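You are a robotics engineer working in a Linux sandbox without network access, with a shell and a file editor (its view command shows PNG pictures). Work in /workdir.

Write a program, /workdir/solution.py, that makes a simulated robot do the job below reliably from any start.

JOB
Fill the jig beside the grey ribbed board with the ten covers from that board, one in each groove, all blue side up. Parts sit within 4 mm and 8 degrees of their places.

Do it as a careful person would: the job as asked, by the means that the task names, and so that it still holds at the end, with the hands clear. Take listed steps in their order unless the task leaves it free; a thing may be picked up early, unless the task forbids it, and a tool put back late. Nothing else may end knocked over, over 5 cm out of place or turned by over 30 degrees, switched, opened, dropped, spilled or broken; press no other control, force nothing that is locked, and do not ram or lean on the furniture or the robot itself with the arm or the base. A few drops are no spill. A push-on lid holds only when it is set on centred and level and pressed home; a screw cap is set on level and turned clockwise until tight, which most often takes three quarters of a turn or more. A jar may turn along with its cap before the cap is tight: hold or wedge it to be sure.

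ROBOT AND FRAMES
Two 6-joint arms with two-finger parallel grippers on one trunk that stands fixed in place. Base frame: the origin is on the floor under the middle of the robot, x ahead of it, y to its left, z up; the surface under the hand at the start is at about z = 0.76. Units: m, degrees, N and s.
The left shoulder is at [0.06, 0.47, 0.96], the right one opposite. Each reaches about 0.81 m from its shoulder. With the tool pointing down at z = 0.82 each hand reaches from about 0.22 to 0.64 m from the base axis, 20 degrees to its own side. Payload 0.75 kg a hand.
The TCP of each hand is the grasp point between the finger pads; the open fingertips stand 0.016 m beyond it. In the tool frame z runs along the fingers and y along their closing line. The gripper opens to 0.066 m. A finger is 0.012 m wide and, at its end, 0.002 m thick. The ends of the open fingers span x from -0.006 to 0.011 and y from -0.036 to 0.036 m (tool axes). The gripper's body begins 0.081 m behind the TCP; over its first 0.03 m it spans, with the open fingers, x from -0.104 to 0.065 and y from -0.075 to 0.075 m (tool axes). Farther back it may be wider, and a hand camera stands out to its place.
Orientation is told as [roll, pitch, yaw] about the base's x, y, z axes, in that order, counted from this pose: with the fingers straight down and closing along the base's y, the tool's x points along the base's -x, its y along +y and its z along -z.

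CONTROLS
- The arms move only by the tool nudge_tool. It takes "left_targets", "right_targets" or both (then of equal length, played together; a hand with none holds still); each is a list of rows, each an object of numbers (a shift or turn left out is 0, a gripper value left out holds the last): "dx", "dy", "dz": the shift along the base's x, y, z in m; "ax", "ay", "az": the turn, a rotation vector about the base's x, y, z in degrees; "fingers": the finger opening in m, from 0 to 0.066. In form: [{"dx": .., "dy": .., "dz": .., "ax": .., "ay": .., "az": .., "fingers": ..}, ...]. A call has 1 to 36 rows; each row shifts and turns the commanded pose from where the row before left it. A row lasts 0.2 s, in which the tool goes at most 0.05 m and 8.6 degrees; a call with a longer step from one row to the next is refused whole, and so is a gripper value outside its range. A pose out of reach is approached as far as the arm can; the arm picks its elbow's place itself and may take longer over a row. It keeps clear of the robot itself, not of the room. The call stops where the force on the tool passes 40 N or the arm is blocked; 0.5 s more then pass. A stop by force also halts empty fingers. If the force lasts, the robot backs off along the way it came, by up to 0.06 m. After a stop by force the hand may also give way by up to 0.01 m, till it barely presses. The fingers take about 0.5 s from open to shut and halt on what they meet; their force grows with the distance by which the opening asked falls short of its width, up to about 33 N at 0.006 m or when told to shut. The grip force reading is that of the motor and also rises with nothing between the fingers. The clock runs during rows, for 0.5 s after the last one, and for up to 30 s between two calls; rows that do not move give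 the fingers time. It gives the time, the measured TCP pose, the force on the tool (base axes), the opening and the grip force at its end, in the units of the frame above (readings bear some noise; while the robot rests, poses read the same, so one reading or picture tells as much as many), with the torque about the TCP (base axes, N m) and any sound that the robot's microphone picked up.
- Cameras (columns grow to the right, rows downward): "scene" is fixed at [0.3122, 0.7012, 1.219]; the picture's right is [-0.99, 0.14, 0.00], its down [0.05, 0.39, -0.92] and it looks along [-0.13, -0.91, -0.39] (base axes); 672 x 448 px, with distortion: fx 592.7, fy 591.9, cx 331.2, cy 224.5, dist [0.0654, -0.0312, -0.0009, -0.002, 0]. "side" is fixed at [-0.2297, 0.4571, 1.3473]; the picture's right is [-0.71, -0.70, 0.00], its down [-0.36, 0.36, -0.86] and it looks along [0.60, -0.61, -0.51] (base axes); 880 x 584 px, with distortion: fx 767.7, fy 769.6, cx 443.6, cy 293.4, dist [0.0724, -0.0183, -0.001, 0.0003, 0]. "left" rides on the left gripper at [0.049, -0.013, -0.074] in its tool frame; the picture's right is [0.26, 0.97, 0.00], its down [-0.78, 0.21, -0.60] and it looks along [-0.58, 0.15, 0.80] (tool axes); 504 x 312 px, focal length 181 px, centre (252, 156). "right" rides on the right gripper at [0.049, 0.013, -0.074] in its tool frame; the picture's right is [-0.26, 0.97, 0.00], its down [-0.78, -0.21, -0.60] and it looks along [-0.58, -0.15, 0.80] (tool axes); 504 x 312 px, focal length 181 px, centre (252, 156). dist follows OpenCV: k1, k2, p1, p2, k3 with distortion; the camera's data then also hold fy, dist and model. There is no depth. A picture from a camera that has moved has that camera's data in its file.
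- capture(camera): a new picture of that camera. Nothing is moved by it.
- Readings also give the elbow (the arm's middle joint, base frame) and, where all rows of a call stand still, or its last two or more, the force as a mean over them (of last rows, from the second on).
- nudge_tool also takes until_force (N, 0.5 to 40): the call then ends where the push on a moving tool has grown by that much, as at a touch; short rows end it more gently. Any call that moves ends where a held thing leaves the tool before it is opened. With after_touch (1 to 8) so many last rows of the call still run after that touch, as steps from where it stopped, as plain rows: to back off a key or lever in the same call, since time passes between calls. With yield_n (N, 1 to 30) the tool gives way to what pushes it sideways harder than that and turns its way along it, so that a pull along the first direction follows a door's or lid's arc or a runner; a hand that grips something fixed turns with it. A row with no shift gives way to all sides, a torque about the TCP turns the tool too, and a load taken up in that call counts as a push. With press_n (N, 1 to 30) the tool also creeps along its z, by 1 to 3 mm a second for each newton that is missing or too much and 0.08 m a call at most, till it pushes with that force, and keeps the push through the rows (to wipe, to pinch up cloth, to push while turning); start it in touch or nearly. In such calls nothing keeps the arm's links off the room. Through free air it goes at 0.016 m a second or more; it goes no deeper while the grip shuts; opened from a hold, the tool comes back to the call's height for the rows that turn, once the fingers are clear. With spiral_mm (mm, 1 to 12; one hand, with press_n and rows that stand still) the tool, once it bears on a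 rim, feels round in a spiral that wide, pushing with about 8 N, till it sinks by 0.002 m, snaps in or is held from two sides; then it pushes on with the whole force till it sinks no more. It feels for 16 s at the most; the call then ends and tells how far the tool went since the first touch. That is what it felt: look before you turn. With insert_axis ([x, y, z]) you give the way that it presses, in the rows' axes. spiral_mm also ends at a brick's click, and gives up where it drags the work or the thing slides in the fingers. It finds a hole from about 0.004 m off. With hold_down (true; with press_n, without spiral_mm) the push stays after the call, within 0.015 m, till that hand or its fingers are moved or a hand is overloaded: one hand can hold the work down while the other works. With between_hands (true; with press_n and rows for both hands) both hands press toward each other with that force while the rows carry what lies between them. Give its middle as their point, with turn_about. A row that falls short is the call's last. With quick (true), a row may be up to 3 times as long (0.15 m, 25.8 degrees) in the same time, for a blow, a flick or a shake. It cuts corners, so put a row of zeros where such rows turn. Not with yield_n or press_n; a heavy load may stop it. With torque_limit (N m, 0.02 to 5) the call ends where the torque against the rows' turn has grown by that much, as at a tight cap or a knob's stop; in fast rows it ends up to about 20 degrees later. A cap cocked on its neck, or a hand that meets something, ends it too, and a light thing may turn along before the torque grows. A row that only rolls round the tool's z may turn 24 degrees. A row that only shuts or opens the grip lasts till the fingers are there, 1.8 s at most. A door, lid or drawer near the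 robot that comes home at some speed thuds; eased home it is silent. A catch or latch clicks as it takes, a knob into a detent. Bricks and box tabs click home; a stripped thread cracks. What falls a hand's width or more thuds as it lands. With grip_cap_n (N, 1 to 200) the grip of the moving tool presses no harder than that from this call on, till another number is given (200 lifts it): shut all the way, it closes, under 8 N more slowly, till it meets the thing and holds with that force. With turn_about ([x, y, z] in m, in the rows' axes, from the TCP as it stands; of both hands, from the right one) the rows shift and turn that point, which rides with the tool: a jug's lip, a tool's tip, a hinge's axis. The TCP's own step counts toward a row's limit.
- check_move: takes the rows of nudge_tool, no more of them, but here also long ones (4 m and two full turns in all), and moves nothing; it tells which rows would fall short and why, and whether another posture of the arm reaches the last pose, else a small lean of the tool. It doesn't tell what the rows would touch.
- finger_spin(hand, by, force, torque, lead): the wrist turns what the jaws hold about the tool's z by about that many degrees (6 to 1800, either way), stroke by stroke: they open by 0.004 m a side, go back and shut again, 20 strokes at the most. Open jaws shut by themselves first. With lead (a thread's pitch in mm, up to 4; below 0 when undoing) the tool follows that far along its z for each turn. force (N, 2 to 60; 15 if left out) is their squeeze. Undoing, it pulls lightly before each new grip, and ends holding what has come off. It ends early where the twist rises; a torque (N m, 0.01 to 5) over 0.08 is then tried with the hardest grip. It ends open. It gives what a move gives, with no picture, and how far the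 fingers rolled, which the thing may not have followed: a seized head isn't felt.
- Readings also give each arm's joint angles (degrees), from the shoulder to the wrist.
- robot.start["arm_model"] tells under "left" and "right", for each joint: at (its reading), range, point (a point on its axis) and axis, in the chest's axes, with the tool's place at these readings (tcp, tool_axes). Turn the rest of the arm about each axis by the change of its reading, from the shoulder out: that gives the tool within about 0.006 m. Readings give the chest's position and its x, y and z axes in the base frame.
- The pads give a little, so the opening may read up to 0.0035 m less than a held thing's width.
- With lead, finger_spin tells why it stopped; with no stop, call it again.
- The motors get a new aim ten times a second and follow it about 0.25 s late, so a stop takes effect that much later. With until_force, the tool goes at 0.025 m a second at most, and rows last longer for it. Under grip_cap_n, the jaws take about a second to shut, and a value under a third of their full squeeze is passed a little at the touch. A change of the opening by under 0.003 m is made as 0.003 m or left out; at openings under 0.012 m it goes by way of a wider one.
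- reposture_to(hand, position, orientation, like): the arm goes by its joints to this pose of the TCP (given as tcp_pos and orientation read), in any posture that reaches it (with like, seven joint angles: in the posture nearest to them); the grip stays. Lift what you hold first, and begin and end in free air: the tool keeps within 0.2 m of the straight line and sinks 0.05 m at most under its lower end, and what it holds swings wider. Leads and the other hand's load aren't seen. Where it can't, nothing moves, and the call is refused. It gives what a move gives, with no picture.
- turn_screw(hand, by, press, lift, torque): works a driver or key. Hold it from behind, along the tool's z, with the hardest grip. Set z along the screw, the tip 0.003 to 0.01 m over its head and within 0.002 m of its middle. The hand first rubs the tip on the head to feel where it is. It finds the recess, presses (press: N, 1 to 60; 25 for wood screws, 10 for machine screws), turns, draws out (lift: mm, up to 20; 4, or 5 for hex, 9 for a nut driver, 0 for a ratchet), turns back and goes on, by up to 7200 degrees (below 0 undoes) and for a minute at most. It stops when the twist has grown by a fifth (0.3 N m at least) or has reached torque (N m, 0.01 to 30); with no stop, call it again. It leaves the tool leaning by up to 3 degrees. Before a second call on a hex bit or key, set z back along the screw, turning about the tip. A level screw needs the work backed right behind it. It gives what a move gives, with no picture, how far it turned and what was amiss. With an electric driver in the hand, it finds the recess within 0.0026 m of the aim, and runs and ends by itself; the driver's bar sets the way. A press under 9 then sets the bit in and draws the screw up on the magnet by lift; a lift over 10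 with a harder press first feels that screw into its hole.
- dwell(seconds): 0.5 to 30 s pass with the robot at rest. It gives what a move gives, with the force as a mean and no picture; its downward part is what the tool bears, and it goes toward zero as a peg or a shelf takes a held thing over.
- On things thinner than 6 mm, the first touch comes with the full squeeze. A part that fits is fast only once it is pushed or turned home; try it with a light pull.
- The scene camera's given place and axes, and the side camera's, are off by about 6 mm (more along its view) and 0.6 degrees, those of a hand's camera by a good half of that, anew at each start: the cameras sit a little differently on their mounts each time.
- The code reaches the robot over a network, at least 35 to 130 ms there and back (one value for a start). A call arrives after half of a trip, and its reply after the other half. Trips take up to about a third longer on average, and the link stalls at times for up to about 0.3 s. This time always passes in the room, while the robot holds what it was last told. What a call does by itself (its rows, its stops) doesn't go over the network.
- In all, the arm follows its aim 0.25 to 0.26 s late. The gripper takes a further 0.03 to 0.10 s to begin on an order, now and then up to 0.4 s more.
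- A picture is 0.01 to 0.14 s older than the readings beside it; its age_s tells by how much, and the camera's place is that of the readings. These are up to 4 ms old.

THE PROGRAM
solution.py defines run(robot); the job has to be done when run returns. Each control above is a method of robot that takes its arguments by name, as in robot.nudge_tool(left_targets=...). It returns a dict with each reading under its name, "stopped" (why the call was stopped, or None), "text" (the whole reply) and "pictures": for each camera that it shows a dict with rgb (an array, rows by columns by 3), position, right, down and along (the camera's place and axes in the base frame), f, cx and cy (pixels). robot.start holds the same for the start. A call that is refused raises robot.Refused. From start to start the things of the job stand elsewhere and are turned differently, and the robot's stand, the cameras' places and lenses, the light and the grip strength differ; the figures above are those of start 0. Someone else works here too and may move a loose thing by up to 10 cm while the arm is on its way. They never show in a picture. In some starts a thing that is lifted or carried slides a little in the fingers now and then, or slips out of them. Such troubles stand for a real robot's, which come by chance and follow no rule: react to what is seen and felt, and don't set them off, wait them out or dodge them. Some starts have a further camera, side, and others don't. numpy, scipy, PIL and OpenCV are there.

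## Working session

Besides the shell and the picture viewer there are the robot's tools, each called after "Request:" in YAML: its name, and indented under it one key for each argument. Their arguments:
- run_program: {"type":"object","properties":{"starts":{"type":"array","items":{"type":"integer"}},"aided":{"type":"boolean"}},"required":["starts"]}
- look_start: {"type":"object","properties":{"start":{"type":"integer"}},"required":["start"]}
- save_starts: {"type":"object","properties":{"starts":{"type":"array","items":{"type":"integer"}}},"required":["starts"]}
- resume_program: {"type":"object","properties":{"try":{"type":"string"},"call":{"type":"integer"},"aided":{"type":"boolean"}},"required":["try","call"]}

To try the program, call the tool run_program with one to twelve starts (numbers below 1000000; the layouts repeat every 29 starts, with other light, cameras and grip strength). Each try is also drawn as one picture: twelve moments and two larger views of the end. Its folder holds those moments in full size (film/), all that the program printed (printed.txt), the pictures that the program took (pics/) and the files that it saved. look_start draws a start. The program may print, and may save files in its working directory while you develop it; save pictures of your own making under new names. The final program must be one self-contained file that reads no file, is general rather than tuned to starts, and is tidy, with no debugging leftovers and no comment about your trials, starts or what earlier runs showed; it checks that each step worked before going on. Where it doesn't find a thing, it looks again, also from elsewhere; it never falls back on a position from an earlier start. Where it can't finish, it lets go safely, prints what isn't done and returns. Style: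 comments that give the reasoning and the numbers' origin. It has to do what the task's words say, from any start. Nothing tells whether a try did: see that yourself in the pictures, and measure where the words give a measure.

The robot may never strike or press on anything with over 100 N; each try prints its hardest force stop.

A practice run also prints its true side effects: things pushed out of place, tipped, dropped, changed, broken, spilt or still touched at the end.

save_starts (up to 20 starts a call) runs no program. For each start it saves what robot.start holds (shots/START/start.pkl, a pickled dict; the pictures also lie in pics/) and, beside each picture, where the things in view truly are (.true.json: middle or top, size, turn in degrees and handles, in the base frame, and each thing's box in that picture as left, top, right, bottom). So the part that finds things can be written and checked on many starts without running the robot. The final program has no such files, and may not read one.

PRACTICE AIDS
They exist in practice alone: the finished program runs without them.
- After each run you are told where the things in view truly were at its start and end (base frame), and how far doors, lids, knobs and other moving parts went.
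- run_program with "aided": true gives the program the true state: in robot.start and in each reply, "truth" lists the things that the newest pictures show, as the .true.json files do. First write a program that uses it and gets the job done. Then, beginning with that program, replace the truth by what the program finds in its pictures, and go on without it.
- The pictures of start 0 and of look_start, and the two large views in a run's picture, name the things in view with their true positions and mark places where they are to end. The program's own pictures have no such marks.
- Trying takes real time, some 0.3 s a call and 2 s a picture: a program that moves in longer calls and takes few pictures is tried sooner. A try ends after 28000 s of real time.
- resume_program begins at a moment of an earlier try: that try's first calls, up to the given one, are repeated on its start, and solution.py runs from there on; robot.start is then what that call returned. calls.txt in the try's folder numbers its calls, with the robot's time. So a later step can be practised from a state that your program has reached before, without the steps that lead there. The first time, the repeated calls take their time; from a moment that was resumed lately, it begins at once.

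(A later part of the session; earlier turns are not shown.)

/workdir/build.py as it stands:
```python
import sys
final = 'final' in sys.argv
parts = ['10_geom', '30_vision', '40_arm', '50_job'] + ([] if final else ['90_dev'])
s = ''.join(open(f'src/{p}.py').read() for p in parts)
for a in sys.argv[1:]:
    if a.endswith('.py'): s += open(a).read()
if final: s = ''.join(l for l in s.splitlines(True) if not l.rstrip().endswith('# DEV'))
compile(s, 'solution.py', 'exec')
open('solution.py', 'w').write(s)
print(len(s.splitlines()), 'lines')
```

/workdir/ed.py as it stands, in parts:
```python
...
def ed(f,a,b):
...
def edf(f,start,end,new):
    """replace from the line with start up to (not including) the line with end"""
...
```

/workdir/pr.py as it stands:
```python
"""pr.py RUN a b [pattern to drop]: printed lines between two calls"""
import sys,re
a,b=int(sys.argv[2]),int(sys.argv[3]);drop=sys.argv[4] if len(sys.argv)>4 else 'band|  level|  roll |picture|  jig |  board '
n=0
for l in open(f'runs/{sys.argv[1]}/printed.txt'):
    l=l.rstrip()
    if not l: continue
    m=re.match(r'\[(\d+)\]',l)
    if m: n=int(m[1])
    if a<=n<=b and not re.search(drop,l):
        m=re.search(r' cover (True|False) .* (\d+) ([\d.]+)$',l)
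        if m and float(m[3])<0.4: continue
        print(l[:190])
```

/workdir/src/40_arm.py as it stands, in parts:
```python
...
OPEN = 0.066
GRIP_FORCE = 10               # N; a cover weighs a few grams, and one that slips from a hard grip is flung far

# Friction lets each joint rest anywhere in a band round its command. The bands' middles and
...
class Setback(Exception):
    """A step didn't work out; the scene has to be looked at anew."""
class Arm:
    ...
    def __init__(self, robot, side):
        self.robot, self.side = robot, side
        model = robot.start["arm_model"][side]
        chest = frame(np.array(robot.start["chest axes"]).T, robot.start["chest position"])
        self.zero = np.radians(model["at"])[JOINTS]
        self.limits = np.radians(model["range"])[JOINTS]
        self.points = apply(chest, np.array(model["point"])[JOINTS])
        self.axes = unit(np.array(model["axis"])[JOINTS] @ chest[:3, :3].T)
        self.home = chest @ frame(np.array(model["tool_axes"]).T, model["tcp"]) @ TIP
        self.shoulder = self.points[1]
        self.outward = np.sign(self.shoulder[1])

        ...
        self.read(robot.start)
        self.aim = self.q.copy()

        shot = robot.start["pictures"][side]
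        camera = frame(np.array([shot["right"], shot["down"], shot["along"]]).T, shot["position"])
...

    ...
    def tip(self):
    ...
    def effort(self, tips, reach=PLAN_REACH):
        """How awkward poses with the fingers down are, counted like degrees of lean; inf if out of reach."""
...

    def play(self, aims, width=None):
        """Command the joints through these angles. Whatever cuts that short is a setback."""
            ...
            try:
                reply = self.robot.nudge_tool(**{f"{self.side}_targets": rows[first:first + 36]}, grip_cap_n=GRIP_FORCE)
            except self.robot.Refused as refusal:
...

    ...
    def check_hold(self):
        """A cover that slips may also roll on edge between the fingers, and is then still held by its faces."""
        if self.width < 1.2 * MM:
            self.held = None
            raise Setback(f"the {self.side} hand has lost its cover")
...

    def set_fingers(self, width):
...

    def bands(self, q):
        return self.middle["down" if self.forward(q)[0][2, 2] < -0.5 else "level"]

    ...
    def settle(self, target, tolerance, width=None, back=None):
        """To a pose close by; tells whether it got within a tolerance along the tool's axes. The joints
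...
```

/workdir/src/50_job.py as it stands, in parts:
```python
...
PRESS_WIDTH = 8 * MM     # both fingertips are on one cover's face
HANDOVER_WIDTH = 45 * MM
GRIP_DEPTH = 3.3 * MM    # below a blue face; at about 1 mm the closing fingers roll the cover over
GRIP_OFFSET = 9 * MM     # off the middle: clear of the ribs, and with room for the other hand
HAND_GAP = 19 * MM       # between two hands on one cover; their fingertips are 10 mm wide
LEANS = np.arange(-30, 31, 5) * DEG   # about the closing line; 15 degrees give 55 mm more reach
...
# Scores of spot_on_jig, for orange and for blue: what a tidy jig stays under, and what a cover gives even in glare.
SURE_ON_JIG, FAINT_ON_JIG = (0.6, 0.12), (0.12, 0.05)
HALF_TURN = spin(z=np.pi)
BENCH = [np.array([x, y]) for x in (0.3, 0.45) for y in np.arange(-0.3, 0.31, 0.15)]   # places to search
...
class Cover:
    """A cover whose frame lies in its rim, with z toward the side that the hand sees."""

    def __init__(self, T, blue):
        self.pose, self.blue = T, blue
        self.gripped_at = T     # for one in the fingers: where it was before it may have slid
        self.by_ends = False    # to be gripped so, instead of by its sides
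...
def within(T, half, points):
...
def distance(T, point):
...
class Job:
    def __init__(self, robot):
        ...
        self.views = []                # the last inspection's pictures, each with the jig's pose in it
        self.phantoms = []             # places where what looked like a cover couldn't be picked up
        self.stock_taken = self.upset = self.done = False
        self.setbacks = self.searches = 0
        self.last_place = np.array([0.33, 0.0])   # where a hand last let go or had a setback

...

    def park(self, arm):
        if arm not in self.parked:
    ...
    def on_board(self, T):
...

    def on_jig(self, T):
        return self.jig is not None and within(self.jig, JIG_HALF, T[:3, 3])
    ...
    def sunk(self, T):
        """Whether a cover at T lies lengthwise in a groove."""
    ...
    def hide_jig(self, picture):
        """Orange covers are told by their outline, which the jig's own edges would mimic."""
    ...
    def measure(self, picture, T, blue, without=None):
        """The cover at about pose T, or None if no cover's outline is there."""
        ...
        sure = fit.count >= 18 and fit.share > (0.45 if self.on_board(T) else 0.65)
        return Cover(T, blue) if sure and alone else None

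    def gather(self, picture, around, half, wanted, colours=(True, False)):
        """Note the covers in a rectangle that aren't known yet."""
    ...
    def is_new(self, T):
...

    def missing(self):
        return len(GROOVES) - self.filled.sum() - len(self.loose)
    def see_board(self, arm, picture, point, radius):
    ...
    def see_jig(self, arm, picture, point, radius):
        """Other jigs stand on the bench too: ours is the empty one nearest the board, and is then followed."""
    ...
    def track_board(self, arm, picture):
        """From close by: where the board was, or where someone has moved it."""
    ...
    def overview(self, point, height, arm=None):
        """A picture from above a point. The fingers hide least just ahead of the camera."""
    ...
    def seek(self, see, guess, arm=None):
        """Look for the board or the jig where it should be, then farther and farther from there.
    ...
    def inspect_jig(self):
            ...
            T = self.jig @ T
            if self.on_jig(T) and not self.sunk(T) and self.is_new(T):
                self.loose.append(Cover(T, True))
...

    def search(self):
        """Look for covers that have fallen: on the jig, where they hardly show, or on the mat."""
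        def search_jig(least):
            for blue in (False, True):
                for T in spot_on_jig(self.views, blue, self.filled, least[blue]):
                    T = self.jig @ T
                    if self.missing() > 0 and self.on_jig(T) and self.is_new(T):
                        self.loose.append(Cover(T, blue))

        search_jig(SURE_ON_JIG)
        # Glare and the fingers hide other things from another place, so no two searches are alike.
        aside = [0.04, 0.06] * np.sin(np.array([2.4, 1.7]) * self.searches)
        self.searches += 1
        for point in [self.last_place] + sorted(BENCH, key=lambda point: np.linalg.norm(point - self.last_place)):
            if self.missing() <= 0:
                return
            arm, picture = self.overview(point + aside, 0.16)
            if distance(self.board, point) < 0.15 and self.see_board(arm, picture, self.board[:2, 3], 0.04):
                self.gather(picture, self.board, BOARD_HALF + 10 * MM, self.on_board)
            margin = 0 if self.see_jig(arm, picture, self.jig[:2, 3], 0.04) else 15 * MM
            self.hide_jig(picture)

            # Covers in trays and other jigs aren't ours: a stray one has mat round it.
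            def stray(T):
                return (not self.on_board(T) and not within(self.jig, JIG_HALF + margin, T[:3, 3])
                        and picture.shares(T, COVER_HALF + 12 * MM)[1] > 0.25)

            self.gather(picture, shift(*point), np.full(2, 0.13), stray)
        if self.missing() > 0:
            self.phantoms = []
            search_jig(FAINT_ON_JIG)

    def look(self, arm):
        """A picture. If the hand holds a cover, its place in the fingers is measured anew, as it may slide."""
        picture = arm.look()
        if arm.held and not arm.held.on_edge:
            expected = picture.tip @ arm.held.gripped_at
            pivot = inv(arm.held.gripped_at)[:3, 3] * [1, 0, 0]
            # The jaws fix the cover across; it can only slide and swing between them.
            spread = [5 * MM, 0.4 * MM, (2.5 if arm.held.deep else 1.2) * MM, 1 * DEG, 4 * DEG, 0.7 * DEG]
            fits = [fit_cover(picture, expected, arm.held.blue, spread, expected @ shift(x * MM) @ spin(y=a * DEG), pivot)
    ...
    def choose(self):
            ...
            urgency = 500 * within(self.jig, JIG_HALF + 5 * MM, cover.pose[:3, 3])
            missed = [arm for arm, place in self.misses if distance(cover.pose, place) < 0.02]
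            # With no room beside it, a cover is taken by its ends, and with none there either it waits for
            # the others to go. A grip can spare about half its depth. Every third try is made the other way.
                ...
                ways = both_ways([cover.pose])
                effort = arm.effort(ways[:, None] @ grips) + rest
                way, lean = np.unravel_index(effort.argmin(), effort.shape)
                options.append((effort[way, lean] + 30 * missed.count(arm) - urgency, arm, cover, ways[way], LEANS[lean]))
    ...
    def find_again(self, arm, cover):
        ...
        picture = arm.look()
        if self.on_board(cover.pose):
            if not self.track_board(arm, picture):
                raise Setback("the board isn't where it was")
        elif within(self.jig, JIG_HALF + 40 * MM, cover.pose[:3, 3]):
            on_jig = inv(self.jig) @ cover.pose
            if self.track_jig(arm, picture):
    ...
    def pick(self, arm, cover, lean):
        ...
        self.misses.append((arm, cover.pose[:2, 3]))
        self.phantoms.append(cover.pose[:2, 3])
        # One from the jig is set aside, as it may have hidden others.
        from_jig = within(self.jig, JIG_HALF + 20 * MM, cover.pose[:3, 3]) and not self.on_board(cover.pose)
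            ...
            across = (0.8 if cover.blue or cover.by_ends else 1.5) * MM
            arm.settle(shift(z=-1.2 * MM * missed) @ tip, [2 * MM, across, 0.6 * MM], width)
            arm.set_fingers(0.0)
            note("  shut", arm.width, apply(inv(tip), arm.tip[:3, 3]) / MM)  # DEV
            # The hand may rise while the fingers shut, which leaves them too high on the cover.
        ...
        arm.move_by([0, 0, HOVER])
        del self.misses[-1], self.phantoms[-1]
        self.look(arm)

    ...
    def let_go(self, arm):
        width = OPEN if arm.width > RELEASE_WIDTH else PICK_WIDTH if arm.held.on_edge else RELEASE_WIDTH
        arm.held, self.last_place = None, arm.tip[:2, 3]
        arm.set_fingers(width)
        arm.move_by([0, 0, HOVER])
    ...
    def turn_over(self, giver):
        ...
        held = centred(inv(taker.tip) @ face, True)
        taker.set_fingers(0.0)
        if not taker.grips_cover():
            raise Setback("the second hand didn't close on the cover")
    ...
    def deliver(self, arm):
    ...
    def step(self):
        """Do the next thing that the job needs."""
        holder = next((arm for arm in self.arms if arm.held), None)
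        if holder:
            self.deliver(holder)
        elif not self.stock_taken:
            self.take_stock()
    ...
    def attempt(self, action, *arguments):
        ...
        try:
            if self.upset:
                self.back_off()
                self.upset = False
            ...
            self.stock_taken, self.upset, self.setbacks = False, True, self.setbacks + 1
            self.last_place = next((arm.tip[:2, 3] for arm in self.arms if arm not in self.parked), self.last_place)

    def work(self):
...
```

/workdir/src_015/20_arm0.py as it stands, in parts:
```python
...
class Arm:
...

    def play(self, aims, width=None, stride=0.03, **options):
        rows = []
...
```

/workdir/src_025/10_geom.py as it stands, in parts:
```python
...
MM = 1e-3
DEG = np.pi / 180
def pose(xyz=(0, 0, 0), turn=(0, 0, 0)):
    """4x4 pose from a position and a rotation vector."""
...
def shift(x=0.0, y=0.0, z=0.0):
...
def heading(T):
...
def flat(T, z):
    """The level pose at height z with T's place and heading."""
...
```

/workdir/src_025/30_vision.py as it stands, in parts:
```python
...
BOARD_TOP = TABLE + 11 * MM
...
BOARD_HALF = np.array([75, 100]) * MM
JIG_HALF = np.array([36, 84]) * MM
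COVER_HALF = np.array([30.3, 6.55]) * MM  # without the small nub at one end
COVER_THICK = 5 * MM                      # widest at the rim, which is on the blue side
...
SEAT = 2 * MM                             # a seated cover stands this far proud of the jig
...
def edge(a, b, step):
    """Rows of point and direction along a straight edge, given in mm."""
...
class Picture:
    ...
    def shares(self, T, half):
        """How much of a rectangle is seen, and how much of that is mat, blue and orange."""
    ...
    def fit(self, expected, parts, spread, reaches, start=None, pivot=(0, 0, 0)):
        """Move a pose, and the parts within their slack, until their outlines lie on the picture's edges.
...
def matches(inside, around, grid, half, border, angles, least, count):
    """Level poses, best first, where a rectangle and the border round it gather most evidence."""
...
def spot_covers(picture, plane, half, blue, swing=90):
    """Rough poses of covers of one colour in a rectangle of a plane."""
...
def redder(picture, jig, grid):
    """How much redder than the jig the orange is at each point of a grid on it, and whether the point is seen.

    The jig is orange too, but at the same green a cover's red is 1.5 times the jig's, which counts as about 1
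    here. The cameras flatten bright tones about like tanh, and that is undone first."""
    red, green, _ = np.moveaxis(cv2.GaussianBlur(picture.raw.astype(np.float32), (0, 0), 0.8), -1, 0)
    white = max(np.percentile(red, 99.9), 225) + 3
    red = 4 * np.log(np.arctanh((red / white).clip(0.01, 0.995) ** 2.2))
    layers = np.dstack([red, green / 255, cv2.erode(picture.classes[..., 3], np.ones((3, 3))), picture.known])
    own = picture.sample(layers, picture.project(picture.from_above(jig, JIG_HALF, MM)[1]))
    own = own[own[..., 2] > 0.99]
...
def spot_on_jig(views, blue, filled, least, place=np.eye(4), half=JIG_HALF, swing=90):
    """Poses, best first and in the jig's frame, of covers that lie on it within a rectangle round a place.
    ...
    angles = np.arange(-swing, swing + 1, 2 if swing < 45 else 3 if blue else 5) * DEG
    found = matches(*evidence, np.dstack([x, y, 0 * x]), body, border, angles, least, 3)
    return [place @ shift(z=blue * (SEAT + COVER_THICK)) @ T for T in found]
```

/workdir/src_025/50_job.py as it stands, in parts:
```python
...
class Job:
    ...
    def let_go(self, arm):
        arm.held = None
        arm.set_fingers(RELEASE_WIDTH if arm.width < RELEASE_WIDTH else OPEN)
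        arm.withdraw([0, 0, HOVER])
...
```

```bash
cd /workdir; python3 pr.py 029_start42 1325 1780 'band|  level|  roll |  jig |picture|miss | cover False \[(4[7-9]|[56])' | cut -c1-170 | grep -v "cover True \[\(4[7-9]\|[56]\)" | head -150
```

```text
[1327]     on jig (array([ -0.3, -27.5,   0. ]), -1)
[1327]   away [15.1 -3.8 -2.3  0.6 -0.1 -3.7]
[1329]     on jig (array([ -2.6, -21.5,   0. ]), -3)
[1329]   away [ 6.2  0.  -0.9  0.   0.   2.2]
[1330]    settle 0 [-0.1  0.6 -0.3]
[1331]   shut 0.0609 [-0.1  0.6 -0.3]
[1333]    held [ 1.1  0.3  1.7  0.3 -5.3  0.6] tip in cover [-0.2 -0.1 -1. ] 38 0.75 [0.4 0.3 0.7 1.  1.5 0.6]
[1333] put right [310. -30. 760.]
Setback: the cover has rolled on edge in the right hand.
Setback: the right hand has lost its cover.
[1349]  filled [0 1 0 0 1 1 1 1 1 1] askew [] rolls [ 0.  -3.3  0.   0.   1.8 -1.1  1.3  1.1 -0.4 -2. ]
[1352]   board [355.3 115.2 771. ] -78.2
[1355]   board [357.7 113.2 771. ] -85.0
[1355]     cover False [310.5 -21.1 759.9] -90 58 1.0
[1357]   board [358.5 112.3 771. ] -84.8
[1357]     cover True [454.9  11.9 765. ] -91 25 0.43
[1357]     cover False [309.1 -21.1 764.9] -91 58 1.0
[1361]   board [358.6 117.  771. ] -84.2
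[1361]     cover False [312.4 -17.3 764.8] -89 58 1.0
[1364]   board [353.9 120.1 771. ] -77.5
[1364]     cover False [324.  -13.3 760.1] -83 55 0.95
[1367]     cover False [315.8 -23.1 764.7] -90 58 1.0
[1370]   board [355.3 107.3 771. ] -78.2
[1382]  stock 3 7 [(False, array([311., -21., 760.])), (False, array([324., -13., 760.])), (False, array([492., 277., 760.]))]
[1382] choose left False [310.5 -21.1 759.9] 90 lean 0 effort 107
[1385]     cover False [311.6 -18.8 763.2] 98 57 0.98
[1385]   away [-1.1 -0.9 -5.6  0.6 -0.2 -7.1]
[1386]    settle 0 [-0.7  0.5  2.1]
[1387]   felt 3.0 -2.1358753810529763
[1388]   felt 6.0 -4.857524988439943
[1389]   felt 9.0 -4.901546481302366
[1392]     cover False [310.5 -15.3 760.7] 98 51 0.88
[1392]   away [ 1.5 -3.2  1.7 -0.8  0.3 -0. ]
[1393]    settle 0 [ 2.3  0.2 -3.3]
[1394]    settle 1 [ 2.3  0.2 -3.4]
[1395]    settle 2 [ 2.   0.4 -3.3]
[1396]   shut 0.0126 [ 2.1  4.9 -3.2]
[1398]    held [-4.2  0.2  2.6 -0.1  5.3 -0.2] tip in cover [11.  -0.2  2.6] 33 0.89 [0.3 0.2 0.9 1.  1.8 0.4]
[1398] turn over left
Setback: the left hand has lost its cover.
[1413]  filled [0 1 0 0 1 1 1 1 1 1] askew [] rolls [ 0.  -3.3  0.   0.   1.7 -1.   1.   1.5  0.6  3.7]
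[1416]   board [353.4 115.5 771. ] -78.1
[1416]     cover True [322.   23.6 764.8] -162 37 1.0
[1418]   board [348.  114.2 771. ] -77.9
[1418]     cover True [316.7  23.6 769.2] -163 31 0.53
[1421]   board [357.7 113.5 771. ] -84.4
[1421]     cover True [458.3  66.9 776.2] -76 23 0.4
[1421]     cover True [314.2  22.2 769.8] 13 58 1.0
[1424]   board [357.5 117.8 771. ] -77.3
[1427]   board [358.  116.4 771. ] -84.3
[1427]     cover True [317.4  23.7 769.6] 11 55 0.95
[1430]   board [358.5 105.1 771. ] -78.0
[1430]     cover True [329.3  19.6 767.4] -159 27 0.47
[1435]     cover True [322.9  13.4 769.9] 11 44 0.76
[1445]  stock 2 7 [(False, array([ 348., -146.,  776.]))]
[1445] choose right False [ 348.3 -146.2  776. ] 82 lean 0 effort -329
[1448]     on jig (array([ 21.9, -28.7,   0. ]), -7)
[1448]   away [ -0.6 -25.1  -2.    0.3  -0.4   6.7]
[1450]     on jig (array([  3.7, -31.2,   0. ]), -1)
[1450]   away [ 1.5 21.3 -0.4  0.3 -0.1 -6.2]
[1452]     on jig (array([  3.1, -67.2,   0. ]), -1)
[1452]   away [-36.2   6.   -1.   -0.1   0.2   0.2]
[1454]     on jig (array([ -1.8, -30.3,   0. ]), -1)
[1454]   away [35.5 -5.5  0.7 -0.3  0.1 -0. ]
[1456]     on jig (array([  3.2, -72. ,   0. ]), 1)
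[1456]   away [-40.5   5.3  -0.6   0.1  -0.1  -1.8]
[1458]     on jig (array([ -1. , -30.3,   0. ]), -1)
[1458]   away [40.5 -5.7  0.6 -0.2  0.1  1.6]
[1460]     on jig (array([ -3.8, -71.9,   0. ]), -1)
[1460]   away [-39.4   8.5  -0.2   0.2  -0.2   0.2]
[1462]     on jig (array([ -1.6, -30.2,   0. ]), -1)
[1462]   away [40.7 -7.2 -0.  -0.1  0.1  0.1]
Setback: the hand doesn't get above the cover.
[1474]  filled [0 1 0 0 1 1 1 1 1 1] askew [] rolls [ 0.  -3.5  0.   0.   1.2 -1.2  1.5  1.4  0.4 -2.1]
[1477]   board [355.3 114.8 771. ] -78.3
[1477]     cover True [323.5  23.6 764.8] -162 37 1.0
[1482]     cover True [305.   14.1 769.8] 9 19 0.48
[1484]     cover True [313.5  11.  769.8] 12 50 0.86
[1487]   board [351.3 108.2 771. ] -78.0
[1487]     cover True [321.6  18.2 769.6] -163 29 0.5
[1493]   board [351.8 124.1 771. ] -77.5
[1493]     cover True [319.3  34.7 769.5] -162 58 1.0
[1499]   board [366.2 107.9 771. ] -77.4
[1501]   board [364.3 121.6 771. ] -77.1
[1503]  stock 3 7 [(False, array([506., 263., 760.])), (False, array([505., 292., 763.]))]
[1503] choose right True [334.4  29.7 764.8] -161 lean 0 effort 13
Setback: the board isn't where it was.
[1519]  filled [0 1 0 0 1 1 1 1 1 1] askew [] rolls [ 0.  -3.5  0.   0.   0.8 -1.4  1.2  1.4 -0.4  3.5]
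[1522]   board [356.1 114.6 771. ] -78.2
[1524]   board [348.9 112.8 771. ] -78.0
[1524]     cover True [317.7  21.2 764.8] -162 51 0.88
[1526]   board [347.4 116.2 771. ] -78.1
[1526]     cover True [315.3  25.7 769.5] -163 41 0.71
[1528]     cover True [319.6  18.3 768.4] 20 28 0.48
[1530]   board [359.6 116.1 771. ] -77.3
[1530]     cover True [463.6 153.5 765.1] -79 30 0.56
[1532]   board [359.  104.5 771. ] -77.8
[1532]     cover True [329.5  14.9 770.4] -161 27 0.47
[1537]     cover True [321.6  11.5 769.8] 11 46 0.79
[1547]  stock 3 7 [(False, array([ 355., -145.,  776.]))]
[1547] choose left False [ 355.  -144.5  776. ] 83 lean 30 effort -348
[1551]     on jig (array([ -2.9, -32.1,   0. ]), -2)
[1551]   away [ -0.9   9.7 -10.6  -0.3  -2.7  -4. ]
[1553]     on jig (array([ -3.2, -31. ,   0. ]), 0)
[1553]   away [ 3.9 -0.2  1.8 -0.3 -0.2 -1.6]
[1554]    settle 0 [ 3.7  0.2 -2.5]
[1555]    settle 1 [ 4.2 -0.  -1.7]
[1556]    settle 2 [ 2.3  0.3 -3.1]
[1557]   shut 0.0 [ 4.7  1.  -4.4]
[1561]     on jig (array([ -2.1, -23.6,   0. ]), -4)
[1561]   away [ 6.3  0.7 -1.9  0.1  0.2  4.3]
[1562]    settle 0 [ 5.9  1.2 -3.3]
[1563]    settle 1 [ 6.   1.  -3.2]
[1564]    settle 2 [ 5.   1.5 -3.7]
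[1565]   shut 0.0099 [ 3.9 -0.3 -1.8]
Setback: the cover has rolled on edge in the left hand.
[1570] put left [290.8  50.9 771. ]
[1572]   board [354.4 118.2 771. ] -77.2
[1572] put left [286.8  63.9 771. ]
[1574]   board [356.2 118.6 771. ] -77.1
[1575]    settle 0 [-0.9 -0.3  0.2]
[1584]  filled [0 1 1 0 1 1 1 1 1 1] askew [1 4] rolls [  0.  -13.5  -0.6   0.   -7.7  -0.9   1.5   1.8   0.6   3. ]
[1587]   board [356.6 114.6 771. ] -78.4
[1587]     cover True [279.7  61.1 776. ] -78 38 1.0
[1587]     cover True [325.5  23.7 764.8] -162 37 1.0
[1587]  stock 2 8 []
[1587] press 1 True
[1593]    settle 0 [ 1.5 -0.5 -0.8]
[1594]    settle 1 [ 0.  -0.5 -0.6]
[1595]    settle 2 [-0.1 -0.3  0. ]
[1597]    settle 0 [-0.6  0.3  0.9]
[1598]   pressed [-0.6  1.2 -0.6] 7.7
[1606]  filled [0 1 1 0 1 1 1 1 1 1] askew [4] rolls [ 0.  -3.7 -3.2  0.  -8.  -1.2  0.8  1.  -0.8 -2.1]
[1606] press 4 True
[1612]    settle 0 [-0.3  0.   0.4]
[1614]    settle 0 [-0.2  1.1 -0.9]
[1615]    settle 1 [ 0.8 -0.   1.1]
[1616]    settle 2 [-0.4  0.7  0.6]
[1617]   pressed [-1.1  1.2  0. ] 7.8
[1625]  filled [0 1 1 0 1 1 1 1 1 1] askew [4] rolls [ 0.  -3.7 -3.6  0.  -8.5 -1.9 -0.   0.4 -1.4 -2.3]
[1625] choose right True [279.7  61.1 776. ] -78 lean 5 effort 12
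[1627]   board [355.4 109.1 771. ] -84.9
[1627]     cover True [272.1  64.8 776.1] -84 52 0.93
[1627]   away [ 8.6 -3.5 -2.1 -2.1 -1.3  6.2]
[1628]    settle 0 [-0.6  0.3  1.9]
[1629]    settle 1 [ 0.4 -0.6  0.9]
[1630]    settle 2 [-0.2  0.  -0.8]
[1631]    settle 3 [-1.1  0.5  0. ]
[1632]   shut 0.0125 [-0.6  1.4  0.3]
[1634]    held [ 0.2  0.4  0.2 -0.1  0.4 -0.5] tip in cover [ 9.4 -0.3 -3.6] 28 0.9 [0.2 0.2 1.  1.  2.6 0.5]
```

```bash
cd /workdir; python3 tj.py 029_start14 340 622 | cut -c1-200; python3 pr.py 029_start14 360 625 'band|  level|  roll |picture|miss | cover False \[(4[7-9]|[56])| cover True \[(4[7-9]|[56])|  board ' | cut -c1-170 | head -130
```

```text
340 cap [0.318, -0.134] 106.0 (0,-52,0,0,0) (-1,-36,0,-1,0) (-2,-22,0,-1,0) (-2,-8,0,0,0) (-2,8,0,0,0) (0,23,0,0,0) (-1,38,0,0,0) (1,52,0,-1,0) (-1,67,0,-1,0)
372 cap [0.318, -0.134] 106.0 (7,-86,-2,41,156) (0,-52,0,0,0) (-1,-36,0,-1,0) (-2,-22,0,-1,0) (-2,-8,0,0,0) (-2,8,0,0,0) (0,23,0,0,0) (-1,38,0,0,0) (1,52,0,-1,0) (-1,67,0,-1,0)
396 cap [0.318, -0.134] 106.0 (9,-89,-2,30,158) (0,-52,0,0,0) (-1,-37,0,0,0) (-2,-22,0,-1,0) (-1,-8,0,0,0) (-1,8,0,0,0) (1,23,0,0,0) (-1,38,0,0,0) (1,52,0,-1,0) (-1,67,0,-1,0)
460 cap [0.319, -0.143] 99.0 (2,-52,0,0,0) (0,-37,0,0,0) (-1,-23,0,0,0) (0,-8,0,1,0) (-1,7,0,0,0) (0,22,0,0,0) (-1,37,0,0,0) (1,51,0,0,0) (-1,66,0,-1,0)
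495 cap [0.319, -0.143] 99.0 (2,-67,8,0,8) (2,-52,0,0,0) (0,-37,0,0,0) (-1,-23,0,0,0) (0,-8,0,1,0) (-1,7,0,0,0) (0,22,0,0,0) (-1,37,0,0,0) (1,51,0,0,0) (-1,66,0,-1,0)
498 cap [0.319, -0.143] 99.0 (2,-67,7,0,8) (2,-52,0,0,0) (0,-37,0,0,0) (-1,-23,0,0,0) (0,-8,0,1,0) (-1,7,0,0,0) (0,22,0,0,0) (-1,37,0,0,0) (1,51,0,0,0) (-1,66,0,-1,0)
501 cap [0.319, -0.143] 99.0 (2,-67,0,0,0) (2,-52,0,1,0) (0,-37,0,0,0) (-1,-23,0,0,0) (0,-8,0,1,0) (-1,7,0,0,0) (0,22,0,0,0) (-1,37,0,0,0) (1,51,0,0,0) (-1,66,0,-1,0)
513 cap [0.319, -0.143] 99.0 (2,-67,0,0,0) (2,-52,0,1,0) (0,-37,0,0,0) (-1,-23,0,0,0) (0,-8,0,1,0) (-1,7,0,0,0) (0,22,0,0,0) (-1,37,0,0,0) (1,51,0,0,0) (-1,66,0,0,0)
528 cap [0.319, -0.143] 99.0 (2,-67,0,0,0) (2,-52,0,1,0) (0,-37,0,0,0) (-1,-23,0,0,0) (0,-8,0,1,0) (-1,7,0,0,0) (0,22,0,0,0) (0,36,0,0,0) (1,51,0,0,0) (-1,66,0,0,0)
541 cap [0.319, -0.143] 99.0 (2,-67,0,0,0) (2,-52,0,1,0) (0,-37,0,0,0) (-1,-23,0,0,0) (0,-8,0,1,0) (-1,7,0,0,0) (0,21,0,0,0) (0,36,0,0,0) (1,51,0,0,0) (-1,66,0,0,0)
548 cap [0.319, -0.143] 99.0 (2,-67,0,0,0) (2,-52,0,1,0) (0,-37,0,0,0) (-1,-23,0,0,0) (0,-8,0,1,0) (0,7,0,0,0) (0,21,0,0,0) (0,36,0,0,0) (1,51,0,0,0) (-1,66,0,0,0)
560 cap [0.32, -0.143] 99.0 (2,-67,0,0,0) (3,-51,0,1,0) (1,-38,0,0,0) (-1,-23,0,0,10) (0,-8,0,0,0) (-1,8,0,0,0) (0,22,0,0,0) (0,36,0,0,0) (1,51,0,0,0) (-1,67,0,0,0)
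579 cap [0.32, -0.143] 99.0 (2,-67,0,0,0) (3,-51,0,1,0) (1,-38,0,0,0) (0,-22,0,0,0) (0,-8,0,0,0) (-1,8,0,0,0) (0,22,0,0,0) (0,36,0,0,0) (1,51,0,0,0) (-1,67,0,0,0)
600 cap [0.32, -0.143] 99.0 (2,-67,0,0,0) (3,-51,0,1,0) (1,-38,0,0,0) (0,-22,0,0,0) (0,-8,0,0,0) (0,8,0,0,0) (0,22,0,0,0) (0,36,0,0,0) (1,51,0,0,0) (-1,67,0,0,0)
607 cap [0.32, -0.143] 99.0 (2,-67,0,0,0) (3,-51,0,0,0) (1,-38,0,0,0) (0,-22,0,0,0) (0,-8,0,0,0) (0,8,0,0,0) (0,22,0,0,0) (0,36,0,0,0) (1,51,0,0,0) (-1,67,0,0,0)
[360]    settle 0 [-1.4 -1.1 -1.3]
[361]    settle 1 [1.5 0.1 0.5]
[362]   shut 0.0122 [ 1.8 -0.4  0.6]
[364]    held [-0.2  0.1  0.3 -0.   0.6  0.1] tip in cover [ 7.5 -0.1 -4.1] 32 0.97 [0.3 0.2 0.8 1.  1.3 0.4]
[364] fill right 9 0
Setback: the right hand has lost its cover.
[372]   jig [ 315.9 -131.7  776. ] -73.1
[374]   jig [ 316.2 -131.7  776. ] -73.4
[376]   jig [ 317.  -133.5  776. ] -73.2
[376]  filled [1 1 1 1 1 1 1 1 1 0] askew [] rolls [ 1.9  2.9  1.2  0.1  0.   4.5  1.8 -2.1  3.4  0. ]
[379]  stock 1 9 [(False, array([388., -96., 776.]))]
[379] choose right False [388.4 -96.  776. ] 142 lean 0 effort 632
[383]   jig [ 318.4 -134.8  776. ] -73.2
[383]     on jig (array([-9.3, 84.6,  0. ]), -143)
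[383]   away [ -2.4   0.   -3.2 -18.5 -23.6  -2.2]
[385]   jig [ 320.1 -133.9  776. ] -73.5
[385]     cover False [ 400.  -102.4  773.8] 150 24 0.86
[385]   away [-2.2  1.4 -1.9 -0.5  2.1 -5.1]
[386]    settle 0 [-0.3 -1.1  0.5]
[387]   shut 0.0117 [-0.3 -0.5  0.1]
Setback: the right hand has lost its cover.
[396]   jig [ 315.9 -133.   776. ] -73.1
[398]   jig [ 316.3 -131.8  776. ] -73.4
[400]   jig [ 317.1 -133.4  776. ] -73.1
[400]  filled [1 1 1 1 1 1 1 1 1 0] askew [] rolls [ 2.2  2.8  1.7  0.  -0.1  4.8  2.3 -2.   3.2  0. ]
[403]  stock 1 9 [(False, array([392., -93., 776.]))]
[403] choose right False [392.3 -93.  776. ] -48 lean 0 effort 662
[406]   jig [ 318.1 -134.5  776. ] -73.0
[406]     on jig (array([-8.6, 90.3,  0. ]), 35)
[406]   away [-16.    9.4  15.3 -15.3 -16.2  -9.9]
[408]   jig [ 319.2 -134.4  776. ] -73.4
[408]     cover False [401.4 -99.9 771.1] -44 29 0.97
[408]   away [ 26.9 -23.9 -18.6  -1.9  -0.7   5.7]
[410]   jig [ 319.3 -133.9  776. ] -73.6
[410]     cover False [401.8 -99.9 770.6] -44 30 1.0
Setback: a cover isn't where it was.
[417]   jig [ 316.  -132.2  776. ] -73.1
[419]   jig [ 316.2 -131.9  776. ] -73.3
[421]   jig [ 317.1 -133.5  776. ] -73.2
[421]  filled [1 1 1 1 1 1 1 1 1 0] askew [] rolls [ 1.8  2.9  1.1  0.1 -0.2  4.2  1.3 -2.1  3.2  0. ]
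[427]   jig [ 320. -133.  776.] -72.9
[427]     cover False [405.3 -92.8 760. ] -54 23 0.96
[427]  stock 1 9 [(False, array([405., -93., 760.]))]
[427] choose left False [405.3 -92.8 760. ] -54 lean -30 effort 141
[431]   jig [ 316.8 -133.9  776. ] -75.0
[431]     cover False [ 400.3 -101.9  770.2] -45 26 0.87
[431]   away [ 35.9 -22.2 -23.  -16.8 -13.4  -7.9]
Setback: a pose is out of the left arm's reach.
[439]   jig [ 316.3 -132.4  776. ] -73.1
[441]   jig [ 316.1 -131.9  776. ] -73.3
[443]   jig [ 316.9 -133.5  776. ] -73.2
[443]  filled [1 1 1 1 1 1 1 1 1 0] askew [] rolls [ 1.9  3.1  1.1  0.2 -0.7  4.8  2.5 -2.4  3.2  0. ]
[449]   jig [ 320.9 -134.   776. ] -72.9
[449]     cover False [405.8 -94.3 760. ] -52 24 0.86
[449]  stock 1 9 [(False, array([406., -94., 760.]))]
[449] choose right False [405.8 -94.3 760. ] -52 lean 0 effort 206
[451]   jig [ 318.4 -135.6  776. ] -73.0
[451]     cover False [403.1 -96.2 760.1] -53 28 0.93
[451]   away [ 2.5  0.4 -0.6 -1.   1.3  0.8]
[452]    settle 0 [-0.2  0.4 -0.4]
[453]   shut 0.0138 [-1.7  2.7 -0.7]
Setback: the cover has rolled on edge in the right hand.
[458] put right [280. -60. 760.]
[461]    settle 0 [ 0.2 -0.6 -1. ]
[466]   jig [ 318.2 -140.8  776. ] -79.6
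[468]   jig [ 318.1 -140.9  776. ] -79.8
[470]   jig [ 318.6 -142.6  776. ] -79.7
[470]  filled [1 1 1 1 1 1 1 1 1 0] askew [] rolls [ 2.2  3.7  3.3  2.4  1.1  2.5  1.4 -1.1  2.4  0. ]
[476]   jig [ 319.2 -143.   776. ] -79.4
[476]     cover True [285.2 -58.2 765. ] 2 49 1.0
[476]  stock 1 9 [(True, array([285., -58., 765.]))]
[476] choose right True [285.2 -58.2 765. ] -178 lean 0 effort 6
[478]     cover True [287.7 -55.3 764.6] -179 58 1.0
[478]   away [-1.9 -2.2 -0.4 -0.6  1.1  1.2]
[479]    settle 0 [-0.8  0.5  0.4]
[480]   felt 3.0 -1.6020953717568176
[481]   felt 6.0 -1.6001436772707933
[484]     cover True [287.5 -55.5 765.2] -179 57 0.98
[484]   away [-0.  -0.2 -1.   0.4 -0.9 -0.3]
[485]    settle 0 [ 1.  -0.3 -0.3]
[486]   shut 0.0124 [ 0.9 -0.1 -0.2]
[488]    held [ 0.  -0.1  0.3  0.   0.   0.4] tip in cover [ 8.1  0.  -3.4] 35 1.0 [0.3 0.2 0.8 1.  1.3 0.4]
[488] fill right 9 0
[491]    held [ 0.6  0.1 -1.2  0.1 -3.5  0.2] tip in cover [ 7.3 -0.1 -2.3] 31 0.84 [0.2 0.2 0.8 1.  1.5 0.4]
[491]   jig [ 319.  -143.4  776. ] -79.7
[492]    settle 0 [ 0.3  1.1 -1.9]
[493]    settle 1 [-0.5  1.  -1.4]
[494]    settle 2 [ 1.   0.2 -0.5]
[495]    held [ 0.2  0.1  0.1  0.  -1.3  0.3] tip in cover [ 7.8 -0.1 -3.3] 33 0.89 [0.3 0.2 0.8 1.  1.4 0.4]
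[495]   jig [ 319.3 -143.7  776. ] -79.7
[496]    settle 0 [ 0.1  0.1 -0.8]
[497]    settle 1 [ 1.4 -0.   0.1]
[498]    held [ 0.1  0.1  0.2  0.  -0.2  0.3] tip in cover [ 8.  -0.1 -3.3] 34 0.92 [0.3 0.2 0.8 1.  1.3 0.4]
[498]   jig [ 319.1 -143.7  776. ] -79.7
[501]   jig [ 318.8 -143.4  776. ] -79.6
[501] press 0 False
[503]   jig [ 317.9 -140.7  776. ] -79.8
[505]   jig [ 318.2 -141.   776. ] -79.8
[506]    settle 0 [-0.8  1.5  0.8]
[507]    settle 1 [-1.2 -2.2 -0.9]
[508]    settle 2 [-1.3  1.   0. ]
[509]    settle 3 [ 0.2 -0.3  0.1]
[510]   pressed [ 0.4 -0.4 -0.2] 9.5
[511] press 1 False
[513]   jig [ 318.1 -141.   776. ] -79.7
[515]   jig [ 318.2 -141.3  776. ] -79.7
[516]    settle 0 [0.1 0.2 0.1]
[517]   pressed [ 1.2  0.7 -0.6] 7.5
[518] press 2 False
[520]   jig [ 318.3 -141.5  776. ] -79.7
[522]   jig [ 318.4 -141.7  776. ] -79.7
[523]    settle 0 [-0.1 -1.2  0.4]
[524]    settle 1 [-2.3  0.1  0.4]
[525]   pressed [-1.4  0.9 -0.5] 7.1
[526] press 3 False
[528]   jig [ 318.3 -141.6  776. ] -79.7
[530]   jig [ 318.5 -141.9  776. ] -79.8
[531]    settle 0 [-1.2 -0.6  1.7]
[532]    settle 1 [ 0.1 -1.5  0.6]
[533]    settle 2 [-0.1  0.9  0.5]
[534]    settle 3 [-0.2 -1.1  1.4]
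[535]    settle 4 [-1.3 -1.6 -0.9]
[536]    settle 5 [ 0.1  1.6 -1.2]
[537]    settle 6 [ 2.9 -0.5  0.8]
[538]   pressed [ 4.5  0.6 -0.4] 8.7
[539] press 4 False
[541]   jig [ 318.6 -142.   776. ] -79.7
[543]   jig [ 319.  -142.2  776. ] -79.7
[544]    settle 0 [1.5 0.2 0.2]
[545]   pressed [ 2.2  1.3 -0.4] 9.5
```

```bash
cd /workdir; cp -r src src_029; cat ed.py; cat > e6.py <<'E'
from ed import *
ed('30_vision','''    """How much redder than the jig the orange is at each point of a grid on it, and whether the point is seen.

    The jig is orange too, but at the same green a cover's red is 1.5 times the jig's, which counts as about 1
    here. The cameras flatten bright tones about like tanh, and that is undone first."""
    red, green, _ = np.moveaxis(cv2.GaussianBlur(picture.raw.astype(np.float32), (0, 0), 0.8), -1, 0)
    white = max(np.percentile(red, 99.9), 225) + 3
    red = 4 * np.log(np.arctanh((red / white).clip(0.01, 0.995) ** 2.2))
''','''    """How much redder than the jig the orange is at each point of a grid on it, and whether the point is seen.

    The jig is orange too, but at the same green a cover's red is 1.5 times the jig's, which counts as about 1
    here. The cameras flatten bright tones about like tanh, and that is undone first. Where red is burnt out,
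    a cover is still pinker than the jig, by 10 levels of blue."""
    red, green, blue = np.moveaxis(cv2.GaussianBlur(picture.raw.astype(np.float32), (0, 0), 0.8), -1, 0)
    white = max(np.percentile(red, 99.9), 225) + 3
    red = 4 * np.log(np.arctanh((red / white).clip(0.01, 0.995) ** 2.2)) + 0.06 * blue
''')
ed('30_vision','''    found = matches(*evidence, np.dstack([x, y, 0 * x]), body, border, angles, least, 3)
    return [place @ shift(z=blue * (SEAT + COVER_THICK)) @ T for T in found]''','''    found = matches(*evidence, np.dstack([x, y, 0 * x]), body, border, angles, least, 5)
    return [place @ shift(z=blue * (SEAT + COVER_THICK)) @ T for T in found if (np.abs(T[:2, 3]) < half).all()]''')
ed('50_job','SURE_ON_JIG, FAINT_ON_JIG = (0.6, 0.12), (0.12, 0.05)','SURE_ON_JIG, FAINT_ON_JIG = (0.42, 0.12), (0.12, 0.05)\nSURE_STRAY = 0.85        # of a cover\'s outline; the ends of other jigs on the bench fit up to 0.8 of it')
ed('50_job','''        self.pose, self.blue = T, blue
''','''        self.pose, self.blue, self.likeness = T, blue, likeness
''')
ed('50_job','''    def __init__(self, T, blue):''','''    def __init__(self, T, blue, likeness=1.0):''')
ed('50_job','''        self.phantoms = []             # places where what looked like a cover couldn't be picked up
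''','')
ed('50_job',"   # where a hand last let go or had a setback","   # where a hand last had a cover")
ed('50_job','''    def park(self, arm):''','''    def holder(self):
        return next((arm for arm in self.arms if arm.held), None)

    def park(self, arm):''')
ed('50_job','''    def on_jig(self, T):''','''    def at_edge(self, T):
        """Whether a cover at T may lean on the board's edge."""
        return within(self.board, BOARD_HALF + 30 * MM, T[:3, 3]) and not within(self.board, BOARD_HALF - 10 * MM, T[:3, 3])

    def on_jig(self, T):''')
ed('50_job','return Cover(T, blue) if sure and alone else None','return Cover(T, blue, fit.share) if sure and alone else None')
edf('50_job','    def gather(self','    def missing(self','''    def covers_in(self, picture, around, half, wanted, colours=(True, False)):
        """The covers in a rectangle, one by one, but for those that are known by then."""
        for blue in colours:
            for T in spot_covers(picture, flat(around, BOARD_TOP + 2 * MM), half, blue):
                cover = wanted(T) and self.measure(picture, T, blue)
                if cover and not self.is_known(cover.pose):
                    yield cover

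    def gather(self, *where):
        for cover in self.covers_in(*where):
            self.loose.append(cover)

    def is_known(self, T, without=None, across=9 * MM):
        return any(within(known.pose, [25 * MM, across], T[:3, 3]) and abs(np.sin(heading(T) - heading(known.pose))) < 0.35
                   for known in self.loose if known is not without)

    def missed_by(self, T):
        """The arm for each failed try to pick up a cover at T."""
        return [arm for arm, place in self.misses if distance(T, place) < 0.02]

''')
ed('50_job','if self.on_jig(T) and not self.sunk(T) and self.is_new(T):','if not (self.sunk(T) or self.is_known(T)):')
edf('50_job','    def search(self','    def look(self','''    def search(self):
        """Look for covers that have fallen: on the jig, where they hardly show, or on the mat. A false
        find would hide that one still lies in a groove, so doubtful finds come last."""
        def on_jig(least):
            return [Cover(self.jig @ T, blue) for blue in (False, True)
                    for T in spot_on_jig(self.views, blue, self.filled, least[blue])]

        def accept(cover):
            # From this high, the two arms' pictures disagree by up to 20 mm.
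            if self.missing() > 0 and not self.is_known(cover.pose, across=9 * MM if self.on_jig(cover.pose) else 22 * MM):
                self.loose.append(cover)

        def doubt(cover):
            near = self.at_edge(cover.pose) or within(self.jig, JIG_HALF + 30 * MM, cover.pose[:3, 3])
            return len(self.missed_by(cover.pose)) // 2 + (not near)

        for cover in on_jig(SURE_ON_JIG):
            accept(cover)
        # Glare and the fingers hide other things from another place, so no two searches are alike.
        aside, doubtful = [0.04, 0.06] * np.sin(np.array([2.4, 1.7]) * self.searches), []
        self.searches += 1
        for point in [self.last_place] + sorted(BENCH, key=lambda point: np.linalg.norm(point - self.last_place)):
            if self.missing() <= 0:
                return
            arm, picture = self.overview(point + aside, 0.16)
            if distance(self.board, point) < 0.15 and self.see_board(arm, picture, self.board[:2, 3], 0.04):
                self.gather(picture, self.board, BOARD_HALF + 10 * MM, self.on_board)
            margin = 0 if self.see_jig(arm, picture, self.jig[:2, 3], 0.04) else 15 * MM
            self.hide_jig(picture)

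            # Covers in trays and other jigs aren't ours: a stray one has mat round it.
            def stray(T):
                return (not self.on_board(T) and not within(self.jig, JIG_HALF + margin, T[:3, 3])
                        and picture.shares(T, COVER_HALF + 12 * MM)[1] > 0.25)

            for cover in self.covers_in(picture, shift(*point), np.full(2, 0.13), stray):
                if cover.likeness > SURE_STRAY and len(self.missed_by(cover.pose)) < 2:
                    accept(cover)
                else:
                    doubtful.append(cover)
        # The least likely are only tried when nothing else is left to do.
        for cover in sorted(on_jig(FAINT_ON_JIG) + doubtful, key=lambda cover: (doubt(cover), -cover.likeness)):
            if doubt(cover) == 0 or not self.loose:
                accept(cover)

''')
ed('50_job','''            missed = [arm for arm, place in self.misses if distance(cover.pose, place) < 0.02]
''','''            missed = self.missed_by(cover.pose)
''')
ed('50_job','''                effort = arm.effort(ways[:, None] @ grips) + rest
''','''                effort = arm.effort(ways[:, None] @ grips) + rest + 2 * cover.by_ends * np.abs(LEANS) / DEG
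''')
ed('50_job','''        if self.on_board(cover.pose):
            if not self.track_board(arm, picture):
                raise Setback("the board isn't where it was")
''','''        if self.on_board(cover.pose):
            # From over its edge, too little of the board may be in view.
            if not (self.track_board(arm, picture) or self.at_edge(cover.pose)):
                raise Setback("the board isn't where it was")
''')
ed('50_job','''        self.phantoms.append(cover.pose[:2, 3])
''','''        if self.at_edge(cover.pose):   # so the board is seen by the same arm at least once
            self.seek(self.see_board, self.board[:2, 3], arm)
''')
ed('50_job','''            arm.settle(shift(z=-1.2 * MM * missed) @ tip, [2 * MM, across, 0.6 * MM], width)
            arm.set_fingers(0.0)
''','''            # The open fingers clear a cover's ends by only 2 mm, and one may come down on it.
            for aside in (0, 2 * MM, -2 * MM)[:1 + 2 * cover.by_ends]:
                arm.settle(shift(z=-1.2 * MM * missed) @ tip @ shift(y=aside), [2 * MM, across, 0.6 * MM], width)
                if arm.tip[2, 3] < tip[2, 3] + 2 * MM:
                    break
            arm.shut(END_FORCE if cover.by_ends else SIDE_FORCE)
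''')
ed('50_job','''        del self.misses[-1], self.phantoms[-1]
''','''        self.misses = [miss for miss in self.misses if distance(cover.pose, miss[1]) > 0.03]
''')
ed('50_job','''        taker.set_fingers(0.0)
''','''        taker.shut(SIDE_FORCE)
''')
ed('50_job','''        holder = next((arm for arm in self.arms if arm.held), None)
        if holder:
            self.deliver(holder)''','''        if self.holder():
            self.deliver(self.holder())''')
ed('50_job','''        try:
            if self.upset:''','''        holder = self.holder()
        try:
            if self.upset:''')
ed('50_job','''            self.last_place = next((arm.tip[:2, 3] for arm in self.arms if arm not in self.parked), self.last_place)
''','''        if holder:
            self.last_place = holder.carried_to
''')
ed('50_job','''        arm.held, self.last_place = None, arm.tip[:2, 3]
''','''        arm.held = None
''')
ed('50_job','''HANDOVER_WIDTH = 45 * MM
''','''HANDOVER_WIDTH = 45 * MM
SIDE_FORCE = 10          # N; a cover weighs a few grams, and one that slips from a hard grip is flung far
END_FORCE = 30           # N; its round ends give the pads little to hold
''')
ed('40_arm','''GRIP_FORCE = 10               # N; a cover weighs a few grams, and one that slips from a hard grip is flung far
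''','')
ed('40_arm','''    def play(self, aims, width=None):''','''    def play(self, aims, width=None, **options):''')
ed('40_arm',', grip_cap_n=GRIP_FORCE)',', **options)')
ed('40_arm','''        if self.width < 1.2 * MM:
''','''        self.carried_to = self.tip[:2, 3]
        if self.width < 1.2 * MM:
''')
ed('40_arm','''        self.aim = self.q.copy()

''','''        self.aim, self.carried_to = self.q.copy(), self.tip[:2, 3]

''')
ed('40_arm','''    def bands(self, q):''','''    def shut(self, force):
        self.play([self.aim] * 3, 0.0, grip_cap_n=force)

    def bands(self, q):''')
E
python3 e6.py && python3 build.py && grep -n "is_new\|phantom" src/*.py
```

```text
"""ed(file, old, new): exact, unique replacement"""
def ed(f,a,b):
    p=f'/workdir/src/{f}.py';s=open(p).read();assert s.count(a)==1,(s.count(a),a[:80]);open(p,'w').write(s.replace(a,b))
def edf(f,start,end,new):
    """replace from the line with start up to (not including) the line with end"""
    p=f'/workdir/src/{f}.py';s=open(p).read();assert s.count(start)==1,(s.count(start),start);i=s.index(start);j=s.index(end,i+len(start));open(p,'w').write(s[:i]+new+s[j:])
1720 lines
```

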